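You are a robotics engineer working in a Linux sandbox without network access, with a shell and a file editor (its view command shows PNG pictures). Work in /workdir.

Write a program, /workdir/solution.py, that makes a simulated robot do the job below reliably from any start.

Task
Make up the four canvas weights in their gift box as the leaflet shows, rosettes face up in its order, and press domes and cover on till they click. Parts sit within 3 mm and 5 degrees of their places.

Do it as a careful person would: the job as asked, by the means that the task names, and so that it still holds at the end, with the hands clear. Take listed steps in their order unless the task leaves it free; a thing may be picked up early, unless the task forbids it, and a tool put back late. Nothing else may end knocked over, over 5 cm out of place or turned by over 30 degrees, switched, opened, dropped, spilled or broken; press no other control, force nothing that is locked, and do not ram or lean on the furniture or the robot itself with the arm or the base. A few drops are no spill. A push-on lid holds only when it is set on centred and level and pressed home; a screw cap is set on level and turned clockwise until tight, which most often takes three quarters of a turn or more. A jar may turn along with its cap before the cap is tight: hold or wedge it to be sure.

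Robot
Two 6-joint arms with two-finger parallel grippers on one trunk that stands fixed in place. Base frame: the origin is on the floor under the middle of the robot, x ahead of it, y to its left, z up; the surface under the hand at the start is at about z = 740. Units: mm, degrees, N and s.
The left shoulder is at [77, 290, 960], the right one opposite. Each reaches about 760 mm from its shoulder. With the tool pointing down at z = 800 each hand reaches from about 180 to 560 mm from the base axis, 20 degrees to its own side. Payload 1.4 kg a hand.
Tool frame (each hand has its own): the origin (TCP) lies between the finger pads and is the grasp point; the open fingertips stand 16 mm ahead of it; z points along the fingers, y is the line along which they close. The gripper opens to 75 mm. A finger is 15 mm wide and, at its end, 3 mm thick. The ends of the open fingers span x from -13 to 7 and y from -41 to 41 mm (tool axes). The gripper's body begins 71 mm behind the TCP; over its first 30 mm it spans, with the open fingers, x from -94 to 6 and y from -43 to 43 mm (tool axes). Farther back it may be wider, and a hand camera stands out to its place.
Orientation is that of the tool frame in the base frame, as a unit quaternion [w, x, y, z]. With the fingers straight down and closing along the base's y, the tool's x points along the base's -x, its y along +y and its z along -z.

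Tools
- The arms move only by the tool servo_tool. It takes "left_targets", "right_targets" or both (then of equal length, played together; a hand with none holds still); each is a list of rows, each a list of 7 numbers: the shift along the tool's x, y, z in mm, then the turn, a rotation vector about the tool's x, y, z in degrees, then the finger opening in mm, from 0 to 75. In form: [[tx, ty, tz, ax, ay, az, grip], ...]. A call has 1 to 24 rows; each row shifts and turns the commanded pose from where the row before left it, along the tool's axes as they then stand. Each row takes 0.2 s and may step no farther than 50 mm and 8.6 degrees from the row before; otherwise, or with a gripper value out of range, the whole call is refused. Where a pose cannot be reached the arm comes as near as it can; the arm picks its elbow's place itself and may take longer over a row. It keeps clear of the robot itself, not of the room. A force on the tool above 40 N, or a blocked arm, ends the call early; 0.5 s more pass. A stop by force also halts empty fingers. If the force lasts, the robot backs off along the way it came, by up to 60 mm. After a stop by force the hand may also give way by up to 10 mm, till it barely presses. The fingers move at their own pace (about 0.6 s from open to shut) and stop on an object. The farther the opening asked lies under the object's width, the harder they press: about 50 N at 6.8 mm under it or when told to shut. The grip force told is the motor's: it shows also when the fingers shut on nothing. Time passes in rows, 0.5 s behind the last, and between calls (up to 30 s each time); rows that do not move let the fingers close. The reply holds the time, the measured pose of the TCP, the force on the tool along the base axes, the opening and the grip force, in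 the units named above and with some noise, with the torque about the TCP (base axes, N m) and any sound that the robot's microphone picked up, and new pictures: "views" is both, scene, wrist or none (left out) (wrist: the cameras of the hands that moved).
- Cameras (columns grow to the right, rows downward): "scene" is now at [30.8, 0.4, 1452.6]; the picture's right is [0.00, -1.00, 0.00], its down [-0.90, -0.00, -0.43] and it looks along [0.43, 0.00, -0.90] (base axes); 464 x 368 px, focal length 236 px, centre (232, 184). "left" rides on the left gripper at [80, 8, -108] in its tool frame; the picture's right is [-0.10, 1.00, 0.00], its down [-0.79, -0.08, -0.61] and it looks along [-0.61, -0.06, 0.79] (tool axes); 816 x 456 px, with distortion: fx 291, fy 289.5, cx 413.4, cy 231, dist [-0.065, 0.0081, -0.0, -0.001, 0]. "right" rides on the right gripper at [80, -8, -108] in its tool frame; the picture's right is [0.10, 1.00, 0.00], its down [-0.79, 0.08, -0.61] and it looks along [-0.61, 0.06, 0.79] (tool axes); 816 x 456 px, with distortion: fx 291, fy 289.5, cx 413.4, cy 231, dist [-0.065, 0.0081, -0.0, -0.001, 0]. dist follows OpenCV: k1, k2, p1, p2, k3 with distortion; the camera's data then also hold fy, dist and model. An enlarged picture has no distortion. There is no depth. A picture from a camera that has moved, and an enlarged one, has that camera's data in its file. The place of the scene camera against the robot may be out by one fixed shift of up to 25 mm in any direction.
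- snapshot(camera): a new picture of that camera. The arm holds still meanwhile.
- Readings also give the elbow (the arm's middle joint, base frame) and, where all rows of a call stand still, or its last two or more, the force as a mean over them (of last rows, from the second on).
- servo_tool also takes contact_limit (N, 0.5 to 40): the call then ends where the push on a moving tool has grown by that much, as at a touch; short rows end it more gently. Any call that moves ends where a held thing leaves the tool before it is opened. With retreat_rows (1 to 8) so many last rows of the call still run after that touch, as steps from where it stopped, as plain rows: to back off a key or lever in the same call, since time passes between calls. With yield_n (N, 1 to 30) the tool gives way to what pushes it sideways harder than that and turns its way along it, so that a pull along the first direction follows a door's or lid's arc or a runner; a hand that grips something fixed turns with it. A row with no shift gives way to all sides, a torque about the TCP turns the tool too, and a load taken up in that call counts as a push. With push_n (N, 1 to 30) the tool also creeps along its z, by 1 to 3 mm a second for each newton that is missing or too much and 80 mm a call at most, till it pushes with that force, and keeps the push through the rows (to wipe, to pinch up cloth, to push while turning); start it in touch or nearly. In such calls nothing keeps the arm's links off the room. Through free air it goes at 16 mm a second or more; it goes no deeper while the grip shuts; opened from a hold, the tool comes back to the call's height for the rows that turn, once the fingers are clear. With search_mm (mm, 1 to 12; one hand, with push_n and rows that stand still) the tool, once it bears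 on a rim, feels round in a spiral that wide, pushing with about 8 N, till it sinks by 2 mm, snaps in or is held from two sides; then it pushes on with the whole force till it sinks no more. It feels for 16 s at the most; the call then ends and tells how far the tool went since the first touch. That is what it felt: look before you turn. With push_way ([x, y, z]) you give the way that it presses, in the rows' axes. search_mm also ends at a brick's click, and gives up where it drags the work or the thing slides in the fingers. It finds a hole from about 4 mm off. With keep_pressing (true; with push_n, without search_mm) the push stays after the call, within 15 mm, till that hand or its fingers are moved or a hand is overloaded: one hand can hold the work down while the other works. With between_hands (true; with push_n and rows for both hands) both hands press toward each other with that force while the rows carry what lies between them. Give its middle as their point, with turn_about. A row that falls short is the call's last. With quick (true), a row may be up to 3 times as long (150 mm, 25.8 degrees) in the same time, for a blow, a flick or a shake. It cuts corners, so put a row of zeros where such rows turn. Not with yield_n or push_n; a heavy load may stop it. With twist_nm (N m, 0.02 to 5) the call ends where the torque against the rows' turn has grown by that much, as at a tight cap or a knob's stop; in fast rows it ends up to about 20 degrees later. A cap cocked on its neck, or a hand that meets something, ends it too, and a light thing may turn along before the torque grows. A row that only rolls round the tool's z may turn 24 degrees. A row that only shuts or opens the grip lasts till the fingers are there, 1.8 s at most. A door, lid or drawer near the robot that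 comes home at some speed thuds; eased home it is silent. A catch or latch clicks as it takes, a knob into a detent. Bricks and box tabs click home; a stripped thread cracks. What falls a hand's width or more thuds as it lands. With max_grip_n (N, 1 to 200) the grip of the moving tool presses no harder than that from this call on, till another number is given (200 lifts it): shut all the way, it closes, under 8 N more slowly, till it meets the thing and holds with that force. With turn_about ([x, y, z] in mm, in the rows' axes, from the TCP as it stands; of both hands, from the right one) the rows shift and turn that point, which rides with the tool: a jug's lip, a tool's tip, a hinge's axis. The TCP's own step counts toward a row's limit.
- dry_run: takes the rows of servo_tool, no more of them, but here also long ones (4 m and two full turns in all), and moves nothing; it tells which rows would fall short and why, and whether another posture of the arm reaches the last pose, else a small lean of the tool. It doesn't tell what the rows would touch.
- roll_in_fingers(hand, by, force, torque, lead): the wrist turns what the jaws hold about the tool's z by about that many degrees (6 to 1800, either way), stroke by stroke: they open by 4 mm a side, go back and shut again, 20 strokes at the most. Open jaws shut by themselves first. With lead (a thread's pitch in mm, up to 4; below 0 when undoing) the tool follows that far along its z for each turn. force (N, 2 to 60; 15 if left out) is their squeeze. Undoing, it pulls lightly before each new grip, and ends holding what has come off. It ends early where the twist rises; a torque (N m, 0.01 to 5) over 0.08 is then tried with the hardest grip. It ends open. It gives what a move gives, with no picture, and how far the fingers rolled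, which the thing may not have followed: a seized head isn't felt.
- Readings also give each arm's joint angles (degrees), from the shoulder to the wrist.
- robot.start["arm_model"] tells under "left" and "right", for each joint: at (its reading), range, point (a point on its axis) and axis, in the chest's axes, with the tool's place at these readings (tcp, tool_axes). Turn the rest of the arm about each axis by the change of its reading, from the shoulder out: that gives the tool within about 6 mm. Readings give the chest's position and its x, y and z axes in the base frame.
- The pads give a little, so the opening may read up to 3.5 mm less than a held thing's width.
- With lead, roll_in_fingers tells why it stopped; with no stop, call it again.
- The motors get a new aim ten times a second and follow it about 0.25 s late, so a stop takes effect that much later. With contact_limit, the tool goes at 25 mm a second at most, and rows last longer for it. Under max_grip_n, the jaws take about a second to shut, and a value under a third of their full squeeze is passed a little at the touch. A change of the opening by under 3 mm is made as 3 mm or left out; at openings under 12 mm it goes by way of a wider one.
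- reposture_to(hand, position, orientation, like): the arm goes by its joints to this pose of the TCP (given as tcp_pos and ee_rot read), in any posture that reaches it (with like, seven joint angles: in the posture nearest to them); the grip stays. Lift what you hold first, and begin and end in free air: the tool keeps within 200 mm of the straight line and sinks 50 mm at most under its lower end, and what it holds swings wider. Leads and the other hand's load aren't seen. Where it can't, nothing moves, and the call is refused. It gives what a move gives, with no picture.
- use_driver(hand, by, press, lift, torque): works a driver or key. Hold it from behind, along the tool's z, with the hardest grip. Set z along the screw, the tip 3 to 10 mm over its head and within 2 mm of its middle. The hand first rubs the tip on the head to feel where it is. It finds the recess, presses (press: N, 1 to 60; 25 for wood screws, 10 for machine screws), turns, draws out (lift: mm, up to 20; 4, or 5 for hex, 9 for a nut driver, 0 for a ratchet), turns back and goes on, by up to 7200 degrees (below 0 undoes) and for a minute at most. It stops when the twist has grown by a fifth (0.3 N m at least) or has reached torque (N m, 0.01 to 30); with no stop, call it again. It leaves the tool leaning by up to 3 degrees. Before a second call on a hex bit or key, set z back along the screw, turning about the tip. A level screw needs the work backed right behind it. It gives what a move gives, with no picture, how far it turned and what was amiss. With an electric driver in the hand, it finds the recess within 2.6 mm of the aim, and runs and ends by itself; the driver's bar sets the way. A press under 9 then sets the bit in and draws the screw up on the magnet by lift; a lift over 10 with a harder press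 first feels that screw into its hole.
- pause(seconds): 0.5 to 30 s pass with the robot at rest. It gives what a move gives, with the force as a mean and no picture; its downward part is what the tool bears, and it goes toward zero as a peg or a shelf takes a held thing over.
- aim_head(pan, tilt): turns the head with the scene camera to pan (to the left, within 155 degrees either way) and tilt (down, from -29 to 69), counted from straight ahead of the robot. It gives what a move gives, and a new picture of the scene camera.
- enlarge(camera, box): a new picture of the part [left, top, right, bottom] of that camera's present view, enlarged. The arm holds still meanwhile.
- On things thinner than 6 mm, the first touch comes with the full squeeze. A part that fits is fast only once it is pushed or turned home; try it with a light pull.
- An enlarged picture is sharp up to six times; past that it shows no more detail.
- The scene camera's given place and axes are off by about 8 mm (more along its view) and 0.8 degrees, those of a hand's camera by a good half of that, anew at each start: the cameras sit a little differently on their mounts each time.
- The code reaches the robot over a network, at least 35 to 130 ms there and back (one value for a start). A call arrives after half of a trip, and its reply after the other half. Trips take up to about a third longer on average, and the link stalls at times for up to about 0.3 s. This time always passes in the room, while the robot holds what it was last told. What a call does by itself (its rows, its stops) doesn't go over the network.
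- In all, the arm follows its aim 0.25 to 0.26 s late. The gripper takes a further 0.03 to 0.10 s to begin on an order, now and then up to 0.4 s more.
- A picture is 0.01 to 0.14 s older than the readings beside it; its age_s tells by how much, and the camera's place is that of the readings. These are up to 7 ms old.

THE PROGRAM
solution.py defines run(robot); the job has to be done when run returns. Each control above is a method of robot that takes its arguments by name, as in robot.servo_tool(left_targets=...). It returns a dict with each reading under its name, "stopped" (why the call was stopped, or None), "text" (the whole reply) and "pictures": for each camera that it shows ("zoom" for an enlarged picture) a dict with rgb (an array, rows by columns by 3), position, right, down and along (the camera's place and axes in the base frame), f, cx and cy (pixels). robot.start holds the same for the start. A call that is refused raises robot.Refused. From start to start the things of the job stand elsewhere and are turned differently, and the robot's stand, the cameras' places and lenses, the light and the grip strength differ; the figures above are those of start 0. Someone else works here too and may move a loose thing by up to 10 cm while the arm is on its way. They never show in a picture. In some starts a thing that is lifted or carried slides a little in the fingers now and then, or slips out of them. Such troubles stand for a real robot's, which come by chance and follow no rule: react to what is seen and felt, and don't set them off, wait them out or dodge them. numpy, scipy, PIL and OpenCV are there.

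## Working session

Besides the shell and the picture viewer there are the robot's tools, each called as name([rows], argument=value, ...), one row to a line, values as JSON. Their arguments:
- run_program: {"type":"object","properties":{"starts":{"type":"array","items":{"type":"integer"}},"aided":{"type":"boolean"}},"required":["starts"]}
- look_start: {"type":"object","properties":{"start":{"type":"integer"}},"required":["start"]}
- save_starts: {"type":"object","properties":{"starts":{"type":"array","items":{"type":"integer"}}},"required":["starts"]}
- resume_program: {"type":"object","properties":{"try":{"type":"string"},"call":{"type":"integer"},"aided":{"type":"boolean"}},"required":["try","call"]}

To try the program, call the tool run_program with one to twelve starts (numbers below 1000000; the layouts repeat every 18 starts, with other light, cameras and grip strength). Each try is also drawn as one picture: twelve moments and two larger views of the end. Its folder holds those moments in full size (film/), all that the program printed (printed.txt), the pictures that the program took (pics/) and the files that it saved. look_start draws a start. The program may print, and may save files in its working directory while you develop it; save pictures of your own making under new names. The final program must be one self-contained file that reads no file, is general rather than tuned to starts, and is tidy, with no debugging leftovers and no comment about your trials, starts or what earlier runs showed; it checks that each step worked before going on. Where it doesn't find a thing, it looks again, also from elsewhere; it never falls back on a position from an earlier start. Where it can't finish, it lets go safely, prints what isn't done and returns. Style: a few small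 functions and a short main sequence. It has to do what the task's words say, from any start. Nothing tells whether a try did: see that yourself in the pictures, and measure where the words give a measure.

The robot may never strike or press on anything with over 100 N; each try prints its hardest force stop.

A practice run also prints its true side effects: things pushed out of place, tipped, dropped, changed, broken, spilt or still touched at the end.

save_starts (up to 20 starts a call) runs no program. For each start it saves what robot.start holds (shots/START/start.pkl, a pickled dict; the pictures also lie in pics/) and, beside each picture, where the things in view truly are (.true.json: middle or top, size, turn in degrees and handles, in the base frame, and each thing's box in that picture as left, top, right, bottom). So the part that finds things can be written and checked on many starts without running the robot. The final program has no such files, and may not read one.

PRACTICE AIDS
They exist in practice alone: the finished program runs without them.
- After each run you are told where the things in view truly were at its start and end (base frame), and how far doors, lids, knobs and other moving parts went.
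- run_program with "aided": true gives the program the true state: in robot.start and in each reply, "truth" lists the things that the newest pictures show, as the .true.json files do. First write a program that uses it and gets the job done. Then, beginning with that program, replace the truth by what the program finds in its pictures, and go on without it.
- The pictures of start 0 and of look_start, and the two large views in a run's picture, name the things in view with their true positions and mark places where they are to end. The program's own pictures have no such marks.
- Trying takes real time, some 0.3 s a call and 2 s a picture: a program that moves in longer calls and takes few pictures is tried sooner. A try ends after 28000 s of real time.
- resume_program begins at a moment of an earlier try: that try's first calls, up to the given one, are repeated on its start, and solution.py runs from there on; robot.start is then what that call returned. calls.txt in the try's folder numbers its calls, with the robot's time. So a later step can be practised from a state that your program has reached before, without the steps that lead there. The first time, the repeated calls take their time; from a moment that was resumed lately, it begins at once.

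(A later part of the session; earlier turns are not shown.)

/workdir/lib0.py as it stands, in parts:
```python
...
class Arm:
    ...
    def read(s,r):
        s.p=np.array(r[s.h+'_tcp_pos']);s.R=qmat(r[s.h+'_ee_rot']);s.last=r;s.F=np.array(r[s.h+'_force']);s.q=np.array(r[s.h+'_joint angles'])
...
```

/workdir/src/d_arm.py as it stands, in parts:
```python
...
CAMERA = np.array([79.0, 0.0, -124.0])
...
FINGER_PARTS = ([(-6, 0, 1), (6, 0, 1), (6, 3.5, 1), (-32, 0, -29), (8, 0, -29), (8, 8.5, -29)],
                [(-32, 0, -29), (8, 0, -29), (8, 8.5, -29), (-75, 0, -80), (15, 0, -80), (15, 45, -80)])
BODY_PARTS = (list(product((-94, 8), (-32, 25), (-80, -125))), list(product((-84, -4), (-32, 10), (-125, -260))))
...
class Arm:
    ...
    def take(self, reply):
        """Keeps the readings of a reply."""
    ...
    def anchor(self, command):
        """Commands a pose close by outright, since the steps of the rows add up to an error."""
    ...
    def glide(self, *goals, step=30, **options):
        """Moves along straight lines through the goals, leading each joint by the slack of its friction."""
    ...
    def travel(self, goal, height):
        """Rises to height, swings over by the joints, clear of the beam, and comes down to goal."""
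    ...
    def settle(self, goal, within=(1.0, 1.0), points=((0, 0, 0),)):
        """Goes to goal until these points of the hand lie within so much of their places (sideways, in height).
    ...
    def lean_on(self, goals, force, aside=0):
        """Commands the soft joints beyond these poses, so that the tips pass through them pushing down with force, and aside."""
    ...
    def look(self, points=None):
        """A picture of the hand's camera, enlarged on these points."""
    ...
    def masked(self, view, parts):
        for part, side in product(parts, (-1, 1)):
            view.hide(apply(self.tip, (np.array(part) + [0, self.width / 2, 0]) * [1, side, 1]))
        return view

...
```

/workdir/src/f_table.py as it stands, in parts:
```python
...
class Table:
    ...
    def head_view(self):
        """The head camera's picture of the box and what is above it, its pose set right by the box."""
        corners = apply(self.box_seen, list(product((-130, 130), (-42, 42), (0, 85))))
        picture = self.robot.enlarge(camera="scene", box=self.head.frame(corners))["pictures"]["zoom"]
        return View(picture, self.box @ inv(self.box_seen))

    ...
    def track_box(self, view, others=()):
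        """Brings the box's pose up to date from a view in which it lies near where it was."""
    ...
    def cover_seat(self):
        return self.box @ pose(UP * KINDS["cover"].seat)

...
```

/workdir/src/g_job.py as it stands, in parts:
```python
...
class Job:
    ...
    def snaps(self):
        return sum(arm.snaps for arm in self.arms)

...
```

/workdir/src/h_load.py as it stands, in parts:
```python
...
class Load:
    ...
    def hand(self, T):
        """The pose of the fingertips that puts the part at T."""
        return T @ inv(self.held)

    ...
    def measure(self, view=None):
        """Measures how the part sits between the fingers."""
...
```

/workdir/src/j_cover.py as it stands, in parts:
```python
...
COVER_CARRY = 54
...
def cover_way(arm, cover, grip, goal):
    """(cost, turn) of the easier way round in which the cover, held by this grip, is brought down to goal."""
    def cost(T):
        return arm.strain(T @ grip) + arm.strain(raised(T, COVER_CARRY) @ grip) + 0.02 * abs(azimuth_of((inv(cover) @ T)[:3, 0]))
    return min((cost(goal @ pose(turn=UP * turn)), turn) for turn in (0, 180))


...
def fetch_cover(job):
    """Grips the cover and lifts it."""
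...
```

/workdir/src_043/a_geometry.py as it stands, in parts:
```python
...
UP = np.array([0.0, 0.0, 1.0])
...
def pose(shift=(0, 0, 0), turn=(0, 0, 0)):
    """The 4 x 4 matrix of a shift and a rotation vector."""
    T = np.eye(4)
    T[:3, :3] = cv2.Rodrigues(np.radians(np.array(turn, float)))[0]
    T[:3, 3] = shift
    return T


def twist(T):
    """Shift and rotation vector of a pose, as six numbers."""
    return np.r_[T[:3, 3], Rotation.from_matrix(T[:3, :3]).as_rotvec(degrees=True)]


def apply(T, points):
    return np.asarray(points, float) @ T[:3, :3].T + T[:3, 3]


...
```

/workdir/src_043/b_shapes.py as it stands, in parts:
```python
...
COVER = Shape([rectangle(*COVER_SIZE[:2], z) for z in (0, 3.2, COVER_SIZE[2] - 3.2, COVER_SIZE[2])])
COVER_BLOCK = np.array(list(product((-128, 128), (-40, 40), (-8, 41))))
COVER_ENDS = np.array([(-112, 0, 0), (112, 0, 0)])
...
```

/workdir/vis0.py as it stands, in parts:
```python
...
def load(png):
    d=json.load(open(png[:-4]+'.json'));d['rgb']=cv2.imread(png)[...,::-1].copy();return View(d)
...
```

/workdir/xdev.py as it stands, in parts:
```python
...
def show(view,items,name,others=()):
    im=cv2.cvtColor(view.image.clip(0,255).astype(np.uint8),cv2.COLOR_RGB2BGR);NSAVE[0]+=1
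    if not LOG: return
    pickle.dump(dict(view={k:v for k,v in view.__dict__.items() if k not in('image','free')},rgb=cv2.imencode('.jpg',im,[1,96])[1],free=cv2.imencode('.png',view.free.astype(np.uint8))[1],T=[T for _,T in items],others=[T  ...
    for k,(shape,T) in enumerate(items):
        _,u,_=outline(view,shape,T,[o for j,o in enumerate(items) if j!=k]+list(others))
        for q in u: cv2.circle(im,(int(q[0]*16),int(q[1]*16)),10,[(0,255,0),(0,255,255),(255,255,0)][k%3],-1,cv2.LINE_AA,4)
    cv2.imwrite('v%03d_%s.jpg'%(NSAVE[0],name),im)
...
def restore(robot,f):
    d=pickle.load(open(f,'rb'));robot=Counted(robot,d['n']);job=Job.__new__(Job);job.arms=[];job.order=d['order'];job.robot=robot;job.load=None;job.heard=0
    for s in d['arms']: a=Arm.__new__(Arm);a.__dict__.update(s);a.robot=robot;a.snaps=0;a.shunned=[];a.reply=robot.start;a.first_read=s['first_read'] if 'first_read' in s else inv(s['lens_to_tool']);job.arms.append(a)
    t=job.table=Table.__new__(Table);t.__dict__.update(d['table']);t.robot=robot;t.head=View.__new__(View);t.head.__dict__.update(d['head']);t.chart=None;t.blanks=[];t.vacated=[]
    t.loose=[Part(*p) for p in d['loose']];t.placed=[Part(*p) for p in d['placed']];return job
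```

```bash
cd /workdir && cat src/e_find.py src/f_table.py
```

```text
# ---------------------------------------------------------------- finding things

class Map(View):
    """Views from one place, redrawn as seen straight down at a pixel a millimetre."""

    def __init__(self, views, low, high):
        x, y = np.meshgrid(np.arange(low[0], high[0]), np.arange(high[1], low[1], -1))
        self.ground = np.dstack([x, y, np.full(x.shape, TABLE)]).astype(np.float32)
        total, count = 0, 0
        for view in views:
            pixels = view.project(self.ground)
            shown = sample(view.free, pixels) > 0.99
            blurred = cv2.GaussianBlur(view.image, (0, 0), 0.35 * view.scale(self.ground.mean((0, 1))))
            total, count = total + sample(blurred, pixels) * shown[..., None], count + shown
        eye = views[0].T[:3, 3]
        super().__init__(dict(rgb=total / np.maximum(count, 1)[..., None], position=eye, right=(1, 0, 0), down=(0, -1, 0),
                              along=(0, 0, -1), f=eye[2] - TABLE, cx=eye[0] - low[0], cy=high[1] - eye[1]))
        self.free = cv2.erode(np.float32(count > 0), np.ones((5, 5)))
        self.field = edge_field(self.image, 0.8) * self.free[..., None]
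        self.white = self.table_colour() if views[0].white is None else views[0].white

    def layer(self, image, z):
        """An image of this map, for things at height z."""
        return sample(image, self.project(self.ground + np.float32(UP * z)))

    def share(self, name, inner, outer, z):
        """For each place, the share of a ring round it that has this tint."""
        r = np.hypot(*np.mgrid[-outer:outer + 1, -outer:outer + 1])
        ring = np.float32((r >= inner) & (r <= outer))
        tinted, shown = (cv2.filter2D(self.layer(mask, z), -1, ring / ring.sum(), borderType=0)
                         for mask in (self.tint(name), self.free))
        return tinted / np.maximum(shown, 0.6)

    def votes(self, shape, z=0.0, yaws=(0,), pitch=1, where=1):
        """For each place, how well the shape's edges are borne out there, and at which yaw."""
        heights = np.round(shape.points[:, 2] / 2) * 2 if np.ptp(shape.points[:, 2]) < 50 else np.round(shape.points[:, 2] / 12) * 12
        layers = {h: cv2.blur(self.layer(self.field * where, z + h), (2 * pitch - 1,) * 2)[::pitch, ::pitch] for h in set(heights)}
        reach = int(norm(shape.points[:, :2], axis=1).max() / pitch) + 2
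        scores = []
        for yaw in yaws:
            spin = pose(turn=UP * yaw)
            cells = np.round(apply(spin, shape.points)[:, :2] * [1, -1] / pitch).astype(int) + reach
            ways = doubled(apply(spin, shape.tangents)[:, 1::-1]) / len(cells)
            score = 0
            for (h, layer), part in product(layers.items(), (0, 1)):
                kernel = np.zeros((2 * reach + 1,) * 2, np.float32)
                np.add.at(kernel, tuple(cells[heights == h, ::-1].T), ways[heights == h, part])
                score = score + cv2.filter2D(layer[..., part], -1, kernel, borderType=0)
            scores.append(score)
        return [cv2.resize(np.float32(a), tuple(self.size), interpolation=cv2.INTER_NEAREST)
                for a in (np.max(scores, 0), np.array(yaws)[np.argmax(scores, 0)])]

    def peaks(self, score, least, z=0.0, yaws=None):
        """(score, pose) of each peak of a score, best first."""
        score, found = score.copy(), []
        while score.max() > least and len(found) < 8:
            row, column = np.unravel_index(score.argmax(), score.shape)
            found.append((score.max(), pose(self.ground[row, column] + UP * z, UP * (0 if yaws is None else yaws[row, column]))))
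            cv2.circle(score, (int(column), int(row)), 28, 0, -1)
        return found

    def local(self, T):
        """The map's places in the frame of T."""
        return apply(inv(level(T)), self.ground).transpose(2, 0, 1)


def find_round(chart, name, z):
    """For each place on the chart, how much it looks like a round part whose foot is z above the table."""
    if name in COLOURS:
        rim = chart.share(name, 11, 18, z + 4) - chart.share(name, 23, 27, z + 4) / 2
        return rim * np.clip(chart.share("pale", 0, 9, z + 5) * 6, 0, 1)
    if name == "shell":
        score = chart.share("purple", 0, 23, z + 12)
    elif name == "slug":
        plain = np.minimum(chart.share("grey", 0, 12, z + 12), 1 - 4 * chart.share("gold", 16, 26, z + 6))
        score = chart.votes(SLUG, z)[0] * np.clip(plain * 1.3, 0, 1)
    else:
        ring = chart.share("gold", 19, 26, z + 6) - chart.share("gold", 0, 13, z + 6) - chart.share("gold", 33, 38, z + 6)
        score = chart.votes(DOME, z)[0].clip(0) * np.clip(ring * 3, 0, 1)
    return score * (chart.share("grey", 32, 38, 0) > 0.3)


def likeness(view, name, T):
    """How much of a part's own colour the view shows where the part would be; a slug is known by what it hides."""
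    tint, radius, z = {"shell": ("purple", 17, 20), "slug": ("purple", 13, 12), "dome": ("gold", 23.5, 10.5)}.get(name, (name, 17.3, 4))
    points = apply(T, circle(radius, z)[:, :3])
    if name == "dome":
        points = points[np.argsort(norm(points - view.T[:3, 3], axis=1))[:30]]
    return abs((name == "slug") - view.tinted(tint, points))


def find_box(chart):
    """The box's pose, its long axis either way round."""
    mask = cv2.morphologyEx(chart.layer(chart.tint("navy"), 12), cv2.MORPH_OPEN, np.ones((3, 3)))
    mask = cv2.morphologyEx(np.uint8(mask > 0.5), cv2.MORPH_CLOSE, np.ones((5, 5)))
    for contour in sorted(cv2.findContours(mask, cv2.RETR_EXTERNAL, cv2.CHAIN_APPROX_SIMPLE)[0], key=cv2.contourArea)[::-1]:
        (column, row), (length, width), angle = cv2.minAreaRect(contour)
        if 205 < max(length, width) < 270 and 45 < min(length, width) < 85:
            return pose(chart.ground[int(row), int(column)], UP * (-angle if length > width else 90 - angle))
    return None


# ---------------------------------------------------------------- what lies on the table

# grip, leeway: height of the fingertips above the foot and how far it may be out; seat: height of the foot in the box;
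# rim: how far above its seat the foot meets the part below it; floor: where the fingertips would meet that part;
# play: how far off centre it may be let go; proud, lean: how far it may seem to stand up and lean when it is in;
# least: lowest score that counts as a find.
Kind = namedtuple("Kind", "shape count radius height grip leeway seat rim floor play proud lean least")
KINDS = {"cover": Kind(COVER, 1, 30, COVER_SIZE[2], 45, 2, 8, 8, 16, 0.8, 10, 4.5, 0.38),
         **dict.fromkeys(COLOURS, Kind(DISC, 1, 18.5, 6, -1.5, 0.8, 26, 4, 30.6, 0.8, 3.6, 4.5, 0.7)),
         "shell": Kind(SHELL, 4, 24, 20, 4.5, 1.5, 10, 6, 16, 0.8, 2, 4.5, 0.75),
         "dome": Kind(DOME, 4, 24, 18.5, 2.5, 1.2, 26, 4, 27, 0.8, 3, 4.5, 0.45),
         "slug": Kind(SLUG, 4, 15, 12, 3.5, 1.2, 14, 11, 30, 0.45, 4, 9, 0.25)}
Plan = namedtuple("Plan", "cost arm tilt azimuth")
TILTS = (0, 10, -12, 20, -24, 28, -32, 35, 41)
DROP = 1.8
STAND = 14.0
GRIP = 20
CARRY = TABLE + 62


class Part:
    def __init__(self, name, T):
        self.name, self.kind, self.T = name, KINDS[name], T

    def askew(self):
        return lean_of(self.T) > 6

    def beside(self, points, frame=np.eye(4)):
        """How far these points lie outside its outline, and how far above its top."""
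        X = apply(inv(frame @ self.T), points)
        half, radius = (np.array(COVER_SIZE[:2]) / 2, 0) if self.name == "cover" else (0, self.kind.radius)
        return norm(np.maximum(abs(X[..., :2]) - half, 0), axis=-1) - radius, X[..., 2] - self.kind.height


class Table:
    """Where the box, the leaflet and the loose parts are, what is in the box, and where a part was sought in vain."""

    def __init__(self, robot):
        self.robot = robot
        self.head = self.correction = self.box = self.box_seen = self.leaflet = self.chart = None
        self.loose, self.placed, self.blanks, self.vacated = [], [], [], []

    def aim_head(self, tilt):
        self.head, self.correction = View(self.robot.aim_head(pan=0, tilt=tilt)["pictures"]["scene"]), np.eye(4)

    def head_pictures(self):
        tiles = [np.array([x, y, TABLE]) + list(product((-165, 165), (-150, 150), (0, 20)))
                 for x in (310, 610) for y in (-405, -135, 135, 405)]
        return [self.robot.enlarge(camera="scene", box=self.head.frame(tile))["pictures"]["zoom"] for tile in tiles]

    def head_view(self):
        """The head camera's picture of the box and what is above it, its pose set right by the box."""
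        corners = apply(self.box_seen, list(product((-130, 130), (-42, 42), (0, 85))))
        picture = self.robot.enlarge(camera="scene", box=self.head.frame(corners))["pictures"]["zoom"]
        return View(picture, self.box @ inv(self.box_seen))

    def register_head(self):
        """Learns where exactly the head camera sees the box, while nothing hides it."""
        self.box_seen = inv(self.correction) @ self.box
        poses = self.box @ variations((9, 9, 0, 0, 0, 2), (1, 1, 1, 1, 1, 0.5))
        T, support = match(self.head_view(), self.assembly(), poses, (5, 5, 2, 0.1, 0.1, 1), count=1)
        note(head=support, by=twist(inv(self.box) @ T))  #D
        self.box_seen = self.box_seen @ inv(self.box) @ T

    def head_chart(self, pictures):
        return Map([View(picture, self.correction) for picture in pictures], (150, -550), (790, 550))

    def assembly(self):
        """The box with all that is in it, as one shape."""
        return joined([(BOX, np.eye(4))] + [(part.kind.shape, part.T) for part in self.placed])

    def track_box(self, view, others=()):
        """Brings the box's pose up to date from a view in which it lies near where it was."""
        shape, spread = self.assembly(), (3, 3, 2, 0.4, 0.4, 1)
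        T, support = match(view, shape, self.box @ variations((4, 4, 3, 0, 0, 1), 1), spread, others, count=2)
        if support < 0.6:
            poses = T @ variations((12, 12, 3.6, 0, 0, 4), (1.2, 1.2, 1.2, 1, 1, 1))
            T, support = match(view, shape, poses, spread, others, 1.2)
        note(box=support, moved=(T - self.box)[:3, 3])  #D
        if support < 0.45:
            raise Trouble("the box is not where it was")
        self.box = T

    def track_shell(self, view, pocket, others):
        """Measures where the shell stands in its pocket, in which it has some play."""
        shell = self.shell_in(pocket)
        if shell:
            others = [*others, *((part.kind.shape, self.box @ part.T) for part in self.placed if part is not shell)]
            T, support = fit(view, SHELL, self.box @ shell.T, (1, 1, 0.2, 0.2, 0.2, 0.01), others, (1.2, 0.8, 0.5))
            shift = (inv(self.box) @ T)[:2, 3] - (pocket, 0)
            note(shell=shift, s=support)  #D
            if support > 0.55 and norm(shift) < 2.5:
                shell.T[:2, 3] = shift + (pocket, 0)

    def find_leaflet(self, chart):
        score, yaws = chart.votes(LEAFLET, 0, np.arange(-30, 31, 2), 2)
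        found = chart.peaks(score * (chart.ground[..., 0] > self.box[0, 3] + 60), 0.3, 0, yaws)
        self.leaflet = found[0][1] if found else None

    def off_leaflet(self, chart):
        if self.leaflet is None:
            return chart.free
        x, y, _ = chart.local(self.leaflet)
        return chart.free * ((x < -5) | (abs(y) > 225 + x / 3))

    def find_parts(self, chart, names=KINDS):
        """The missing parts that the chart shows outside the box."""
        x, y, _ = chart.local(self.box)
        vacant, found = self.off_leaflet(chart) * ((abs(x) > 118) | (abs(y) > 30)), []
        for name in filter(self.missing, names):
            z, yaws = STAND * (name in COLOURS), None
            if name == "cover":
                score, yaws = chart.votes(COVER, 0, np.arange(0, 180, 3), 2, cv2.erode(vacant, np.ones((15, 15)))[..., None])
            else:
                score = find_round(chart, name, z) * vacant
                for part in self.loose + found:
                    score *= part.beside(chart.ground)[0] > 8
            found += [Part(name, T) for _, T in chart.peaks(score, KINDS[name].least, z, yaws)[:self.missing(name)]]
        return found

    def clearance(self, points, without=()):
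        """How far these points keep from the things on the table."""
        X = apply(inv(self.box), points)
        spaces = [(norm(np.maximum(abs(X[:, :2]) - (118, 30), 0), axis=1), X[:, 2] - 16)]
        spaces += [part.beside(points, self.box) for part in self.placed if part not in without]
        spaces += [part.beside(points) for part in self.loose if part not in without]
        gaps = [np.maximum(outside, 2 * above + 8).min() for outside, above in spaces]
        if self.leaflet is not None:
            x, y, z = apply(inv(self.leaflet), points).T
            gaps.append(np.maximum(0.4 * z - x, abs(y) - 225).min() - 5)
        return min(gaps)

    def cost(self, arm, goal, opening, without=()):
        """How awkward it is for the arm to come down to goal with its fingers so wide."""
        points = apply(goal, hand_points(opening))
        gap = self.clearance(points, without)
        if gap < 3 or points[-45:, 2].min() < TABLE + 15:
            return np.inf
        cost = arm.strain(goal) + 0.5 * max(0, 14 - gap)
        return cost if cost == np.inf or arm.strain(raised(goal, CARRY + 5 - goal[2, 3])) < np.inf else np.inf

    def opening(self, kind, foot):
        return min(75, 2 * kind.radius + (9 if self.on_box(foot) else 18))

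    def grip_at(self, arm, tilt, kind, T, without=()):
        """The easiest way for an arm at this tilt to have its fingers round a part at T; if it leans, they close across the lean."""
        foot = T[:3, 3]
        hosts = [part for part in self.placed if norm((self.box @ part.T)[:2, 3] - foot[:2]) < 15]
        bearing = azimuth_of(foot - arm.pivots[0])
        rolls = (-108, *range(-90, 91, 15), 108)
        if lean_of(T) > 6:
            rolls = [(azimuth_of(T[:3, 2]) - bearing + turn + 180) % 360 - 180 for turn in (-15, 0, 15, 165, 180, 195)]
        cost, roll = min((self.cost(arm, hand_pose(foot + UP * kind.grip, bearing + roll, tilt), self.opening(kind, foot),
                                    [*without, *hosts]), roll) for roll in rolls)
        return Plan(cost, arm, tilt, bearing + roll)

    def on_box(self, point):
        return (abs(apply(inv(self.box), point)[:2]) < (125, 40)).all()

    def plan(self, arms, part, foot=None, relay=np.inf):
        """The easiest grip of a part with which it can be carried to foot. One that takes it part of the way costs relay more."""
        best = Plan(np.inf, None, 0, 0)
        for tilt, arm in product(TILTS, arms):
            if best.cost < 0.1 * abs(tilt):
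                break
            plan = self.grip_at(arm, tilt, part.kind, part.T, [part])
            cost = plan.cost + 0.1 * abs(tilt)
            if cost < best.cost and foot is not None:
                cost += min(relay, self.grip_at(arm, tilt, part.kind, pose(foot), [part]).cost)
            if cost < best.cost:
                best = plan._replace(cost=cost)
        return best

    def access(self, arms, part):
        """The easiest way to bring a hand over a part in the box; the hand that is there already is preferred."""
        arms = sorted(arms, key=lambda arm: norm(arm.tip[:3, 3] - self.box[:3, 3]))
        plan = self.plan(arms[:1], part)
        if plan.cost > 6:
            other = self.plan(arms[1:], part)
            plan = other if other.cost + 6 < plan.cost else plan
        if plan.arm is None:
            raise Trouble("the box is out of reach")
        return plan

    def free_spots(self):
        """Bare places on the table, nearest to the box first."""
        bare = self.chart.share("grey", 0, 45, 0)
        spots = [np.array([x, y, TABLE]) for x, y in product(range(240, 541, 30), range(-300, 301, 30))]
        spots = [spot for spot in spots if sample(bare, self.chart.project(spot)[None, None]) > 0.95] + self.vacated
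        spots = [spot for spot in spots if self.clearance(spot[None]) > 42]
        return sorted(spots, key=lambda spot: norm(spot - self.box[:3, 3]))

    def seat(self, name, pocket):
        """Where a part belongs, in the frame of the box: in the pocket, or on the shell that stands in it."""
        shell = self.shell_in(pocket)
        return pose((*(shell.T[:2, 3] if shell else (pocket, 0)), KINDS[name].seat))

    def cover_seat(self):
        return self.box @ pose(UP * KINDS["cover"].seat)

    def over_seat(self, name, pocket):
        """Where the foot of a part first meets its seat."""
        return (self.box @ self.seat(name, pocket))[:3, 3] + UP * KINDS[name].rim

    def shell_in(self, pocket):
        return next((part for part in self.placed if part.name == "shell" and abs(part.T[0, 3] - pocket) < 10), None)

    def lying(self, name):
        return [part for part in self.loose if part.name == name]

    def missing(self, name):
        """How many parts of this name are neither known to lie loose nor in their places."""
        return max(0, KINDS[name].count - sum(part.name == name for part in self.loose + self.placed))
```

```bash
cd /workdir && cat src/h_load.py src/i_round.py; cat build.sh xdev.py x_cfg.py exp30.py m_top.py st.sh lg2.sh
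```

```text
# ---------------------------------------------------------------- holding and pressing

class Load:
    """A round part between the fingers; held is its pose in the frame of the fingertips."""

    def __init__(self, arm, part):
        self.arm, self.part, self.tries = arm, part, 0
        T = inv(arm.tip) @ part.T
        self.held = pose(T[:3, 3] * (1, 0, 1), (0, np.degrees(np.arctan2(T[0, 2], T[2, 2])), 0))

    @property
    def T(self):
        return self.arm.tip @ self.held

    @property
    def tilt(self):
        """The tilt of the hand at which the part is level."""
        return np.degrees(np.arctan2(self.held[2, 0], -self.held[2, 2]))

    def hand(self, T):
        """The pose of the fingertips that puts the part at T."""
        return T @ inv(self.held)

    def overhang(self):
        """How far the fingertips reach below the part's foot."""
        return -apply(inv(self.held), [(-6, 0, 0), (6, 0, 0)])[:, 2].min()

    def shapes(self):
        return [(self.part.kind.shape, self.T)]

    def in_fingers(self):
        return abs(self.arm.width + 1 - 2 * self.part.kind.radius) < 3.5

    def check(self):
        if not self.in_fingers():
            raise Trouble(f"the {self.part.name} part is not in the fingers")

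    def measure(self, view=None):
        """Measures how the part sits between the fingers."""
        self.check()
        shape = self.part.kind.shape
        view = view or self.arm.look(around(self.T[:3, 3], 40, 10, 25))
        best = (self.T, 0.0)
        for reach in ((3, 1, 4, 0, 6, 0), (14, 0, 14, 0, 42, 0)):
            if best[1] < 0.7:
                poses = self.T @ variations(reach, (1, 1, 1, 1, 3, 1))
                best = best_of([best, match(view, shape, poses, (2, 0.4, 2, 0.4, 3, 0.01), count=5)])
        note(held=twist(inv(self.T) @ best[0])[[0, 1, 2, 4]], sup=best[1])  #D
        if best[1] < 0.4:
            show(view, [(shape, best[0])], "lost")  #D
            raise Trouble(f"the {self.part.name} part cannot be made out in the fingers")
        self.held = inv(self.arm.tip) @ best[0]


def touch(arm, goal):
    """Sets the fingertips lightly on something."""
    arm.anchor(arm.read)
    arm.grip(12)
    arm.settle(raised(goal, 6), (1.5, 2.5))
    arm.lean_on([raised(goal, 3), goal, goal], 4)


def rub(arm, goal, way):
    """Slides what lies under the fingertips along this way."""
    touch(arm, goal)
    arm.lean_on([pose(way * share) @ goal for share in (0.3, 0.6, 0.9, 1.2, 1.4, 1.4)], 4)
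    note("rub", way, arm.tip[:3, 3] - goal[:3, 3], arm.force, end=True)  #D
    arm.rise(20)


def draw_back(arm, goal):
    """Eases a push and lifts the fingertips off."""
    arm.lean_on([goal] * 2, 2)
    arm.glide(raised(goal, 25), step=8)


def press_home(arm, goal):
    """Presses on a part harder and harder until it clicks. False if it does not."""
    snaps = arm.snaps
    touch(arm, goal)
    for force in range(8, 33, 3):
        if arm.snaps == snaps:
            arm.lean_on([goal] * 3, force)
            note(force, arm.force[2])  #D
    note(arm.tip[:3, 3] - goal[:3, 3], end=True)  #D
    draw_back(arm, goal)
    return arm.snaps > snaps


def rock(arm, goal, way):
    """Sets shut fingers on the high edge of a wedged part and draws it along this way until it rocks upright."""
    arm.grip(0, 10)
    arm.settle(raised(goal, 5), (1.5, 2))
    arm.settle(raised(goal, 1), (0.8, 1))
    arm.lean_on([goal] * 2, 4)
    first = arm.tip
    for aside in (1, 2, 3, 3.5, 4, 4.5, 5, 5.5, 6):
        if norm((arm.tip - first)[:3, 3]) < 6.5:
            arm.lean_on([goal] * 2, 6, aside * way)
            note(aside)  #D
    note("rock", arm.tip[:3, 3] - goal[:3, 3], end=True)  #D
    draw_back(arm, goal)


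# ---------------------------------------------------------------- shells, slugs, discs and domes

def install(job, name, pocket):
    """One go at getting a round part into its place. True once it is seen to sit there."""
    table = job.table
    if not job.load:
        if (job.brought or table.missing(name)) and confirm(job, name, pocket):
            table.placed.append(Part(name, table.seat(name, pocket)))
            return True
        fetch(job, name, pocket)
    return deliver(job, pocket)


def fetch(job, name, pocket):
    """Picks up a part of this name: one that has gone astray on the box, else the one that lies toward the pocket."""
    table, goal = job.table, job.table.over_seat(name, pocket)
    parts = sorted(job.search(name), key=lambda part: part.T[1, 3])
    parts = [part for part in parts if table.on_box(part.T[:3, 3])] or parts
    rank = sum(table.over_seat(name, x)[1] < goal[1] for x in POCKETS if x > pocket)
    part = parts[min(rank, len(parts) - 1)]
    plan = table.plan(job.arms, part, goal, relay=15)
    note("==", name, pocket, plan.arm and plan.arm.side, plan.cost, plan.tilt, int(plan.azimuth), end=True)  #D
    if plan.arm is None:
        job.doubt(part, "is out of reach")
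    pick(job, plan, part)


def pick(job, plan, part):
    """Grips a part and lifts it."""
    table, arm, kind = job.table, job.use(plan.arm), part.kind

    def hand(height):
        return hand_pose(part.T[:3, 3] + UP * height, plan.azimuth, plan.tilt)
    on_box = table.on_box(part.T[:3, 3])
    floor = table.box[2, 3] + kind.floor if on_box else TABLE
    dip = 5.5 * np.sin(np.radians(abs(plan.tilt)))
    grip = max(kind.grip + dip / 2, floor + 0.5 + dip - part.T[2, 3])
    arm.opening = table.opening(kind, part.T[:3, 3])
    arm.travel(hand(kind.height + 20), CARRY)
    job.find_again(arm, part, 5 if on_box else 18)
    arm.settle(hand(kind.height + 6), (3, 3))
    for _ in range(3):
        arm.settle(hand(grip), (1.5, kind.leeway))
        job.find_again(arm, part, 3)
        miss = (arm.tip - hand(grip))[:3, 3]
        if norm(miss[:2]) < 2.5 and abs(miss[2]) < kind.leeway + 0.4:
            break
    if norm(miss[:2]) > 4 or abs(miss[2]) > kind.leeway + 1.2:
        raise Trouble(f"the fingers do not get round the {part.name} part")
    note(miss=miss)  #D
    job.lift(arm, part, Load)
    job.load.measure()


def deliver(job, pocket):
    """Lets the carried part into its seat, or sets it down where it can be gripped better."""
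    load, table = job.load, job.table
    part, kind, arm = load.part, load.part.kind, job.use(load.arm)
    plan = table.grip_at(arm, load.tilt, kind, pose(table.over_seat(part.name, pocket)))
    load.tries += 1
    if plan.cost > 15 or load.tries > 2 or load.overhang() > 6:
        return set_down(job, table.over_seat(part.name, pocket))

    def place(height):
        """The pose of the part at this height over the rim of its seat, or as low as the fingertips allow."""
        lowest = kind.floor + 1 + load.overhang() - kind.seat - kind.rim
        return pose(table.over_seat(part.name, pocket) + UP * max(height, lowest), UP * plan.azimuth)
    job.brought = True
    arm.travel(load.hand(place(18)), CARRY)
    for attempt in range(9):
        view = arm.look(around(place(0)[:3, 3], 50, 15, 25))
        load.measure(view)
        table.track_box(view, load.shapes())
        table.track_shell(view, pocket, load.shapes())
        miss = (load.T - place(DROP))[:3, 3]
        note(miss=miss, end=True); show(view, load.shapes() + [(table.assembly(), table.box)], "lower")  #D
        if norm(miss[:2]) < kind.play + 0.1 * attempt and miss[2] < 0.6 + 0.2 * attempt:
            return job.let_go()
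        if not arm.settle(load.hand(place(DROP)), (kind.play - 0.1, 0.8), [load.held[:3, 3]]):
            note("BLOCKED")  #D
            arm.rise(7)
    raise Trouble(f"the {part.name} part does not come to rest over its seat")


def set_down(job, goal=None):
    """Puts the carried part on a bare place from which it can be brought to goal."""
    load, table, options = job.load, job.table, []
    tilt = np.clip(load.tilt, min(TILTS), max(TILTS))
    for spot in table.free_spots():
        plan = table.grip_at(load.arm, tilt, load.part.kind, pose(spot))
        if plan.cost < np.inf:
            onward = 0 if goal is None else table.plan(job.arms, Part(load.part.name, pose(spot)), goal).cost
            options.append((plan.cost + min(onward, 50), *spot, plan.azimuth))
        if options and (min(options)[0] < 2 or len(options) > 10):
            break
    if not options:
        raise Trouble(f"there is no room to set the {load.part.name} part down")
    _, *spot, azimuth = min(options)
    note("== down", np.array(spot), min(options)[0], end=True)  #D
    hand = hand_pose(spot, azimuth, tilt)
    hand[:3, 3] += spot - (hand @ load.held)[:3, 3]
    lowest = apply(hand, [*apply(load.held, load.part.kind.shape.points), (-6, 0, 0), (6, 0, 0)])[:, 2].min()
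    hand = raised(hand, TABLE + 1 - lowest)
    load.arm.travel(raised(hand, 12), CARRY)
    load.arm.settle(hand, (3, 1.2))
    load.check()
    table.loose.append(Part(load.part.name, pose(spot)))
    job.let_go()


def confirm(job, name, pocket):
    """Sees to it that a part lying at its seat sits home in it. False if there is none, or if it has to be gripped anew."""
    table, kind = job.table, KINDS[name]
    plan = table.access(job.arms, Part(name, pose(table.over_seat(name, pocket))))
    arm = job.use(plan.arm)

    def hand(T, height=0):
        return hand_pose(apply(T, UP * kind.height) + UP * height, plan.azimuth, plan.tilt)
    for attempt in range(4):
        arm.opening = 75
        above = hand(table.box @ table.seat(name, pocket), 24)
        arm.travel(above, above[2, 3] if norm(arm.tip[:2, 3] - above[:2, 3]) < 20 else CARRY)
        T = inspect(table, arm, name, pocket)
        if T is None:
            job.account_for(name)
            return False
        seat = table.box @ table.seat(name, pocket)
        astray = inv(seat) @ T
        if name == "dome" and job.snaps() > job.heard:
            return True
        way = heading(azimuth_of((seat - T)[:3, 3]))
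        if norm(astray[:2, 3]) < 2.5 and astray[2, 3] < kind.proud and lean_of(astray) < kind.lean:
            if name != "dome" or press_home(arm, hand(T)):
                return True
        elif attempt == 3 or norm(astray[:2, 3]) > 6:
            break
        elif name == "slug" and attempt > 0 and lean_of(astray) > kind.lean:
            uphill = -heading(azimuth_of(T[:3, 2]))
            rock(arm, pose(11.5 * uphill) @ hand(T, 4.5) @ pose((-4.5 * np.sign(plan.tilt), 0, 0)), uphill)
        else:
            rub(arm, pose(-19 * way * (name == "shell")) @ hand(T), way * (3 + norm(astray[:2, 3])))
    if name == "slug" and astray[2, 3] < 8:
        raise Trouble("a slug is wedged in its shell")
    table.loose.append(Part(name, T))
    return False


def inspect(table, arm, name, pocket):
    """The pose of the part that lies in or by this seat, or None."""
    view = arm.look(around(table.over_seat(name, pocket), 50, 15, 25))
    table.track_box(view, [(KINDS[name].shape, table.box @ table.seat(name, pocket))])
    return part_at_seat(view, name, table.box @ table.seat(name, pocket), [(table.assembly(), table.box)])


def part_at_seat(view, name, seat, others):
    """The pose of a part of this name that the view shows in the seat, else caught on its rim, else near it; or None."""
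    shape, rim, spread = KINDS[name].shape, KINDS[name].rim, (2, 2, 2, 4, 4, 0.01)
    above = raised(seat, 0.75 * rim)
    caught = above @ variations((8, 8, 0.6 * rim, 12, 12, 0), (1, 1, 0.2 * rim, 6, 6, 1))
    if name == "slug":
        shape, spread = SLUG_FACE, (0.7, 0.7, 0.5, 3, 3, 0.01)
        caught = np.array([seat @ pose(11 * UP, 19 * heading(azimuth)) @ pose(-6 * UP) for azimuth in range(0, 360, 5)])
    best = (0.0, None)
    for poses, step, doubt, enough in ((seat @ variations((1, 1, 0, 0, 0, 0), 1), 1, 0, 2), (caught, 1, 0.07, 1.75),
                                       (above @ variations((18, 18, 6, 32, 32, 0), (1.5, 1.5, 2, 8, 8, 1)), 1.5, 0.14, 1.45)):
        if best[0] > enough:
            break
        T, support = match(view, shape, poses, spread, others, step, 6 if doubt else 1)
        looks = likeness(view, name, T)
        note("RES", twist(inv(seat) @ T)[:5], support, looks)  #D
        if support + looks - doubt > best[0] and support > 0.45 and looks > 0.5:
            best = (support + looks - doubt, T)
    note(end=True); show(view, [(shape, seat if best[1] is None else best[1]), others[0]], "res")  #D
    return best[1]
#!/bin/bash
# ./build.sh [extra files] -> dev build ; ./build.sh final -> stripped
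cd /workdir
if [ "$1" = final ]; then cat src/*.py | grep -v '#D$' > solution.py; else cat src/*.py "$@" > solution.py; fi
python3 -c "import ast;ast.parse(open('/workdir/solution.py').read())"

import pickle
np.set_printoptions(precision=1,suppress=True,linewidth=200)
NSAVE=[0];DEV={};LINE=[];LOG=open('log.txt','a') if __name__!='dv' else None
TRACE=open('trace.txt','a') if LOG else None
def fmt(v):
    if isinstance(v,np.ndarray): return '['+' '.join('%.1f'%x for x in v.ravel())+']'
    if isinstance(v,(float,np.floating)): return '%.2f'%v
    return str(v)[:150]
def note(*a,end=False,**k):
    LINE.extend([fmt(x) for x in a]+['%s=%s'%(n,fmt(v)) for n,v in k.items()])
    if end:
        if LOG: LOG.write('%d| '%NSAVE[0]+' '.join(LINE)+'\n');LOG.flush()
        else: print(' '.join(LINE))
        LINE.clear()
def show(view,items,name,others=()):
    im=cv2.cvtColor(view.image.clip(0,255).astype(np.uint8),cv2.COLOR_RGB2BGR);NSAVE[0]+=1
    if not LOG: return
    pickle.dump(dict(view={k:v for k,v in view.__dict__.items() if k not in('image','free')},rgb=cv2.imencode('.jpg',im,[1,96])[1],free=cv2.imencode('.png',view.free.astype(np.uint8))[1],T=[T for _,T in items],others=[T for _,T in others]),open('v%03d_%s.pkl'%(NSAVE[0],name),'wb'))
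    for k,(shape,T) in enumerate(items):
        _,u,_=outline(view,shape,T,[o for j,o in enumerate(items) if j!=k]+list(others))
        for q in u: cv2.circle(im,(int(q[0]*16),int(q[1]*16)),10,[(0,255,0),(0,255,255),(255,255,0)][k%3],-1,cv2.LINE_AA,4)
    cv2.imwrite('v%03d_%s.jpg'%(NSAVE[0],name),im)
def loadview(f):
    d=pickle.load(open(f,'rb'));v=View.__new__(View);v.__dict__.update(d['view']);v.image=cv2.imdecode(d['rgb'],1)[...,::-1].astype(np.float32);v.free=cv2.imdecode(d['free'],0).astype(np.float32);return v,d['T'],d['others']
def extra(r): return {q[:25]:v for q,v in r.items() if not q.startswith(('left_','right_','chest','head','arm_model')) and 'joints allow' not in q and 'stops so far' not in q and q not in('text','truth','pictures','time') and v is not None}
class Counted:
    def __init__(s,robot,n=0): s.r=robot;s.n=n;s.start=robot.start;s.Refused=robot.Refused
    def __getattr__(s,k):
        def f(**a):
            s.n+=1;r=getattr(s.r,k)(**a)
            for h in ('left','right'):
                if a.get('hand')==h: a[h+'_targets']=[[-1]*7]
                if h+'_targets' in a: TRACE.write('%d v%d %s rows%d g%.0f %s F%s w%.1f gf%.0f q%s %s\n'%(s.n,NSAVE[0],h[0],len(a[h+'_targets']),a[h+'_targets'][-1][6],r[h+'_tcp_pos'],r[h+'_force'],r[h+'_grip_width'],r[h+'_gripper_force'],r[h+'_joint angles'],extra(r) or ''));TRACE.flush()
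            return r
        return f
def checkpoint(job,label=''):
    t=job.table;n=t.robot.n
    d=dict(n=n,arms=[{k:v for k,v in a.__dict__.items() if k not in('robot','reply')} for a in job.arms],order=job.order,head=t.head.__dict__,
      table={k:v for k,v in t.__dict__.items() if k not in('robot','head','chart','loose','placed')},loose=[(p.name,p.T) for p in t.loose],placed=[(p.name,p.T) for p in t.placed])
    pickle.dump(d,open('ck%04d_%s.pkl'%(n,label),'wb'))
def restore(robot,f):
    d=pickle.load(open(f,'rb'));robot=Counted(robot,d['n']);job=Job.__new__(Job);job.arms=[];job.order=d['order'];job.robot=robot;job.load=None;job.heard=0
    for s in d['arms']: a=Arm.__new__(Arm);a.__dict__.update(s);a.robot=robot;a.snaps=0;a.shunned=[];a.reply=robot.start;a.first_read=s['first_read'] if 'first_read' in s else inv(s['lens_to_tool']);job.arms.append(a)
    t=job.table=Table.__new__(Table);t.__dict__.update(d['table']);t.robot=robot;t.head=View.__new__(View);t.head.__dict__.update(d['head']);t.chart=None;t.blanks=[];t.vacated=[]
    t.loose=[Part(*p) for p in d['loose']];t.placed=[Part(*p) for p in d['placed']];return job
import glob
CK=glob.glob('/workdir/runs/048_start72/ck*domes.pkl')[0]
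TRIALS=[((0,0),8,3),((1.5,0),8,3),((0,1.5),8,3),((-1.5,-1.5),8,4),((0,0),5,3)]
def run(robot):
    job=restore(robot,CK);table=job.table;job.brought=False
    for a in job.arms: a.take(robot.start);a.command=a.read;a.opening=75
    job.arms[0].anchor(job.arms[0].read);job.arms[1].anchor(job.arms[1].read)
    fetch_cover(job);load=job.load;arm=load.arm
    cost,turn=cover_way(arm,load.part.T,inv(load.held),table.cover_seat())
    off=np.zeros(3)
    def place(h): return table.cover_seat()@pose(UP*h+off,UP*turn)
    def see(h):
        view=arm.look(apply(load.T,COVER_BLOCK))
        if h>40: table.track_box(view)
        load.measure([view,arm.masked(table.head_view(),FINGER_PARTS+BODY_PARTS)],search=h>40)
        return apply(load.T,COVER_ENDS)-apply(place(h),COVER_ENDS)
    def lower(h,w):
        arm.settle(load.hand(place(h)),(w,1.5),apply(load.held,COVER_ENDS));return see(h)
    def centre(h,w): return any(norm(lower(h,w)[:,:2],axis=1).max()<w+.4*a for a in range(1,5))
    A=load.hand(place(COVER_CARRY));arm.travel(A,A[2,3]);centre(46,2)
    for o,push,mm in TRIALS:
        off=np.array([*o,0.]);lower(20,1.5);centre(11,.8);off=np.zeros(3);before=twist(inv(place(0))@load.T);t0=arm.reply['time']
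        r=arm.robot.servo_tool(**{arm.side+'_targets':[[0.]*6+[0.]]*2},push_n=push,search_mm=mm,push_way=(-arm.tip[2,:3]).tolist())
        arm.take(r);F=arm.force;arm.anchor(arm.read);ends=see(0)
        print(o,before,'->',twist(inv(place(0))@load.T),ends[:,2],F,'%.0fs'%(r['time']-t0),{k:str(v)[:170] for k,v in extra(r).items()})
        if job.snaps(): break
        arm.glide(load.hand(place(14)),step=4)
from dv import *
from multiprocessing import Pool
TOP=Shape([rectangle(*COVER_SIZE[:2],z) for z in (COVER_SIZE[2]-3.2,COVER_SIZE[2])])
import re
def one(f):
    v,T,_=loadview(f);T=T[0]
    a=fit(v,COVER,T,(3,3,3,4,2,1),reaches=(0.5,))[1]
    b=fit(v,TOP,T,(.01,.01,.01,.01,.01,.01),reaches=(0.5,))[1]
    c=fit(v,TOP,T,(2,2,2,2,1,1),reaches=(1.5,1,.7,.5))[1]
    return '%s:%.2f/%.2f/%.2f'%(f[5:8]+f[14:16]+f[17:21],a,b,c)
fs=sorted(glob.glob('runs/04[38]_*/v*onbox.pkl'))
fs=[f for f in fs if '71' not in f[:17]]+[f for f in fs if '71' in f[:17]][:12]
print(' '.join(Pool(4).map(one,fs)))
#!/bin/bash
# per-run summary
for d in runs/$1_start*; do echo "--- $d $(tail -1 $d/printed.txt | cut -c1-150)"; grep -oE "TROUBLE.*|BLOCKED|REFUSED.*|SEARCH|rub |heard=[a-z]*|== down|== cover|stopped=.{0,60}" $d/log.txt | sort | uniq -c | tr -s ' ' | tr '\n' ';'; echo; done
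#!/bin/bash
# lg2.sh run pattern before after [width]
grep -m1 -B$3 -A$4 -E "$2" runs/$1/log.txt | sed 's/crept=[0-9.]* //g; s/stopped in row [0-9]* (\w* hand)//g; s/the commanded pose is now the measured one//g' | cut -c1-${5:-260}
```

```bash
cd /workdir && cat > exp31.py <<'EOF'
import glob
CK=glob.glob('/workdir/runs/048_start%d/ck*domes.pkl'%START)[0]
# error (x,y,yaw), pitch, roll
TRIALS=[((0,0,0),2.5,4),((0,1.2,0),2.5,4),((0,-1.2,0),2.5,4),((0,0,0.5),2.5,4),((0,0,-0.5),2.5,4),((1.2,0,0),2.5,4),((-1.2,0,0),2.5,4)]
def run(robot):
    job=restore(robot,CK);table=job.table;job.brought=False
    for a in job.arms: a.take(robot.start);a.command=a.read;a.opening=75
    job.arms[0].anchor(job.arms[0].read);job.arms[1].anchor(job.arms[1].read)
    fetch_cover(job);load=job.load;arm=load.arm
    cost,turn=cover_way(arm,load.part.T,inv(load.held),table.cover_seat())
    err=np.eye(4)
    def place(h,aside=0,lean=0,pitch=0,roll=0):
        return table.cover_seat()@err@pose(UP*h,UP*turn)@pose((aside*2.5,aside*2,0),(-roll*lean,pitch*lean,0))
    def see(h):
        view=arm.look(apply(load.T,COVER_BLOCK))
        if h>40: table.track_box(view)
        load.measure([view,arm.masked(table.head_view(),FINGER_PARTS+BODY_PARTS)],search=h>40)
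        show(view,[(COVER,load.T)],'x')
        return twist(inv(table.cover_seat()@pose(turn=UP*turn))@load.T)
    def centre(T,w,h=0):
        for a in range(1,5):
            arm.settle(load.hand(T),(w,1.5),apply(load.held,COVER_ENDS));r=see(h)
            if norm((apply(load.T,COVER_ENDS)-apply(T,COVER_ENDS))[:,:2],axis=1).max()<w+.4*a: break
        return r
    A=load.hand(place(COVER_CARRY));arm.travel(A,A[2,3]);centre(place(46),2,46)
    print('camera in cover frame',apply(inv(load.T),apply(arm.tip,CAMERA)))
    for e,pitch,roll in TRIALS:
        err=pose((*e[:2],0),UP*e[2]);t0=arm.reply['time']
        P=lambda h,aside,lean: place(h,aside,lean,pitch,roll)
        centre(P(28,0,0.5),1.5);r0=centre(P(17,1,1),1)
        arm.lean_on([load.hand(P(h,1,1)) for h in (15,13,11,11)],2);r1=see(0)
        arm.lean_on([load.hand(P(10,a,1)) for a in (.5,0,-.5,-1,-1.5,-1.5)],2);r2=see(0)
        arm.lean_on([load.hand(P(10*l,-1,l)) for l in (.8,.6,.4,.2,0,0,0)],3);r3=see(0)
        print(e,r0,r1,r2,r3,'F',arm.force,'snaps',job.snaps(),sep='\n   ')
        if job.snaps(): break
        arm.glide(load.hand(place(28)),step=4)
        b=table.box;table.track_box(arm.look(apply(load.T,COVER_BLOCK)),[(COVER,load.T)]) if 0 else None
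EOF
echo "START=72" > x_cfg.py; ./build.sh xdev.py x_cfg.py exp31.py
```

```text
(no output)
```

resume_program(try="048_start72", call=720)

```text
start 72: the program ran to its end; ended at 1173 s after 221 calls; force stops 0; side effects: weights cover is still touched; picture: runs/053_start72/film.png
truly, at the start (base frame, mm): gift box base middle [373.0, 23.0, 748.0], turned -92.0 degrees; weight shell middle [211.0, 226.0, 750.0], turned 2.0 degrees; steel slug middle [407.0, 199.0, 746.0], turned 107.0 degrees; rosette disc middle [454.0, -213.0, 757.0], turned -72.0 degrees; weight shell middle [229.0, 306.0, 750.0], turned 127.0 degrees; steel slug middle [230.0, 160.0, 746.0], turned -166.0 degrees; rosette disc middle [367.0, -167.0, 757.0], turned -72.0 degrees; weight shell middle [316.0, 301.0, 750.0], turned 116.0 degrees; steel slug middle [393.0, 264.0, 746.0], turned -174.0 degrees; rosette disc middle [433.0, -146.0, 757.0], turned -72.0 degrees; weight shell middle [228.0, 75.0, 750.0], turned 47.0 degrees; steel slug middle [316.0, 227.0, 746.0], turned -72.0 degrees; rosette disc middle [388.0, -234.0, 757.0], turned -72.0 degrees; gold-rimmed dome middle [251.0, -40.0, 749.0], turned 109.0 degrees; gold-rimmed dome middle [274.0, -165.0, 749.0], turned 102.0 degrees; gold-rimmed dome middle [394.0, -345.0, 749.0], turned -34.0 degrees
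truly, at the end (base frame, mm): gift box base middle [371.0, 24.0, 748.0], turned -92.0 degrees; weight shell middle [370.0, -4.0, 760.0], turned 87.0 degrees; rosette disc middle [375.0, 108.0, 769.0], turned -140.0 degrees; weight shell middle [374.0, 108.0, 760.0], turned -178.0 degrees; rosette disc middle [373.0, 52.0, 769.0], turned -156.0 degrees; weight shell middle [372.0, 52.0, 760.0], turned 31.0 degrees; rosette disc middle [371.0, -4.0, 769.0], turned -38.0 degrees; weight shell middle [368.0, -60.0, 760.0], turned 52.0 degrees; rosette disc middle [368.0, -60.0, 769.0], turned -29.0 degrees; gold-rimmed dome middle [374.0, 108.0, 775.0], turned 95.0 degrees; gold-rimmed dome middle [372.0, 52.0, 775.0], turned -9.0 degrees; gold-rimmed dome middle [368.0, -60.0, 775.0], turned 27.0 degrees; gold-rimmed dome middle [370.0, -4.0, 775.0], turned -171.0 degrees; box cover middle [369.0, 25.0, 793.0], turned -92.0 degrees; peg board middle [411.0, -190.0, 747.0], turned -72.0 degrees; leaflet middle [693.0, 32.0, 873.0], turned -94.0 degrees
camera in cover frame [-109.7    0.7  112.9]
(0, 0, 0)
   [ 2.9  2.6 17.6 -4.1  3.1  0. ]
   [ 0.8 -0.8  9.2 -4.3  2.5  0.2]
   [ 0.7  0.5  7.7 -3.4  1.8  0.3]
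   [ 1.4  0.3  6.4  1.3  0.2 -0.2]
   F
   [ 1.5 -1.9  9.2]
   snaps
   0
(0, 1.2, 0)
   [ 1.1  0.4 17.5 -3.9  3.2  0.1]
   [ 0.4 -0.7  9.4 -4.5  2.3  0.3]
   [ 0.4 -0.7  8.2 -3.9  2.   0.3]
   [ 0.8 -0.1  6.6  1.4  0.2  0.3]
   F
   [ 2.2 -2.5  8.2]
   snaps
   0
(0, -1.2, 0)
   [ 3.2  2.4 17.1 -5.8  2.3 -0.1]
   [-1.1 -0.6  5.3 -5.6  2.2 -0.3]
   [-1.2 -0.1  3.2 -4.1  1.8 -0.3]
   [-1.4 -0.4 -0.1 -0.4  0.7 -0.1]
   F
   [ 2.3 -1.8  8.2]
   snaps
   0
(0, 0, 0.5)
   [ 1.3  2.2 18.1 -3.5  3.   0.7]
   [-3.1 -0.   7.8 -4.4  3.6  0.4]
   [-2.9  0.6  4.3 -4.3  2.   0. ]
   [-2.9 -1.   0.4 -0.4  0.5  0.1]
   F
   [ 2.2 -1.2  7.1]
   snaps
   0
(0, 0, -0.5)
   [ 2.   1.9 16.6 -4.4  2.5 -0.6]
   [ 1.3 -0.6 11.2 -4.6  2.2 -0.8]
   [ 1.6 -0.9  8.5 -4.1  1.1 -0.7]
   [ 2.1 -0.3  5.7 -0.6 -0.2 -0.5]
   F
   [ 0.7 -1.  10.4]
   snaps
   0
(1.2, 0, 0)
   [ 2.1  2.1 16.9 -4.1  2.5 -0.2]
   [ 0.5  0.   6.6 -3.7  2.7 -0.2]
   [-1.6 -0.3  4.6 -3.3  2.2  0.3]
   [-1.   0.2  0.5  0.6  0.4  0.1]
   F
   [ 1.9 -1.9  7.7]
   snaps
   0
(-1.2, 0, 0)
   [ 3.3  2.1 17.9 -3.1  3.  -0.3]
   [-1.  -1.4  7.3 -4.3  3.4 -0. ]
   [-1.1 -1.4  5.4 -3.9  2.4 -0.1]
   [ 0.1 -1.   2.8 -0.2  2.6 -0.1]
   F
   [ 0.9 -1.3  7.5]
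   snaps
   0
```

```bash
cd /workdir && python3 - <<'EOF'
s=open('exp31.py').read()
a=s.index("        centre(P(28,0,0.5)");b=s.index("        print(e,r0")
s=s[:a]+'''        centre(P(28,0,0.5),1.5);r0=centre(P(17,1,1),1)
        ends=apply(load.held,COVER_ENDS)
        k1=arm.settle(load.hand(P(12,1,1)),(1,1),ends);r1=see(0)
        k2=arm.settle(load.hand(P(11,-1,1)),(1,1),ends);r2=see(0)
        arm.glide(load.hand(place(7,-1,1,pitch,0)),load.hand(P(0,-1,0)),step=2);r3=see(0)
        arm.lean_on([load.hand(P(0,-0.3,0))]*2,3);r4=see(0)
        print(e,r0,k1,r1,k2,r2,r3,r4,'F',arm.force,job.snaps())
'''+s[s.index("        if job.snaps(): break"):]
open('exp31.py','w').write(s)
EOF
./build.sh xdev.py x_cfg.py exp31.py
```

```text
(no output)
```

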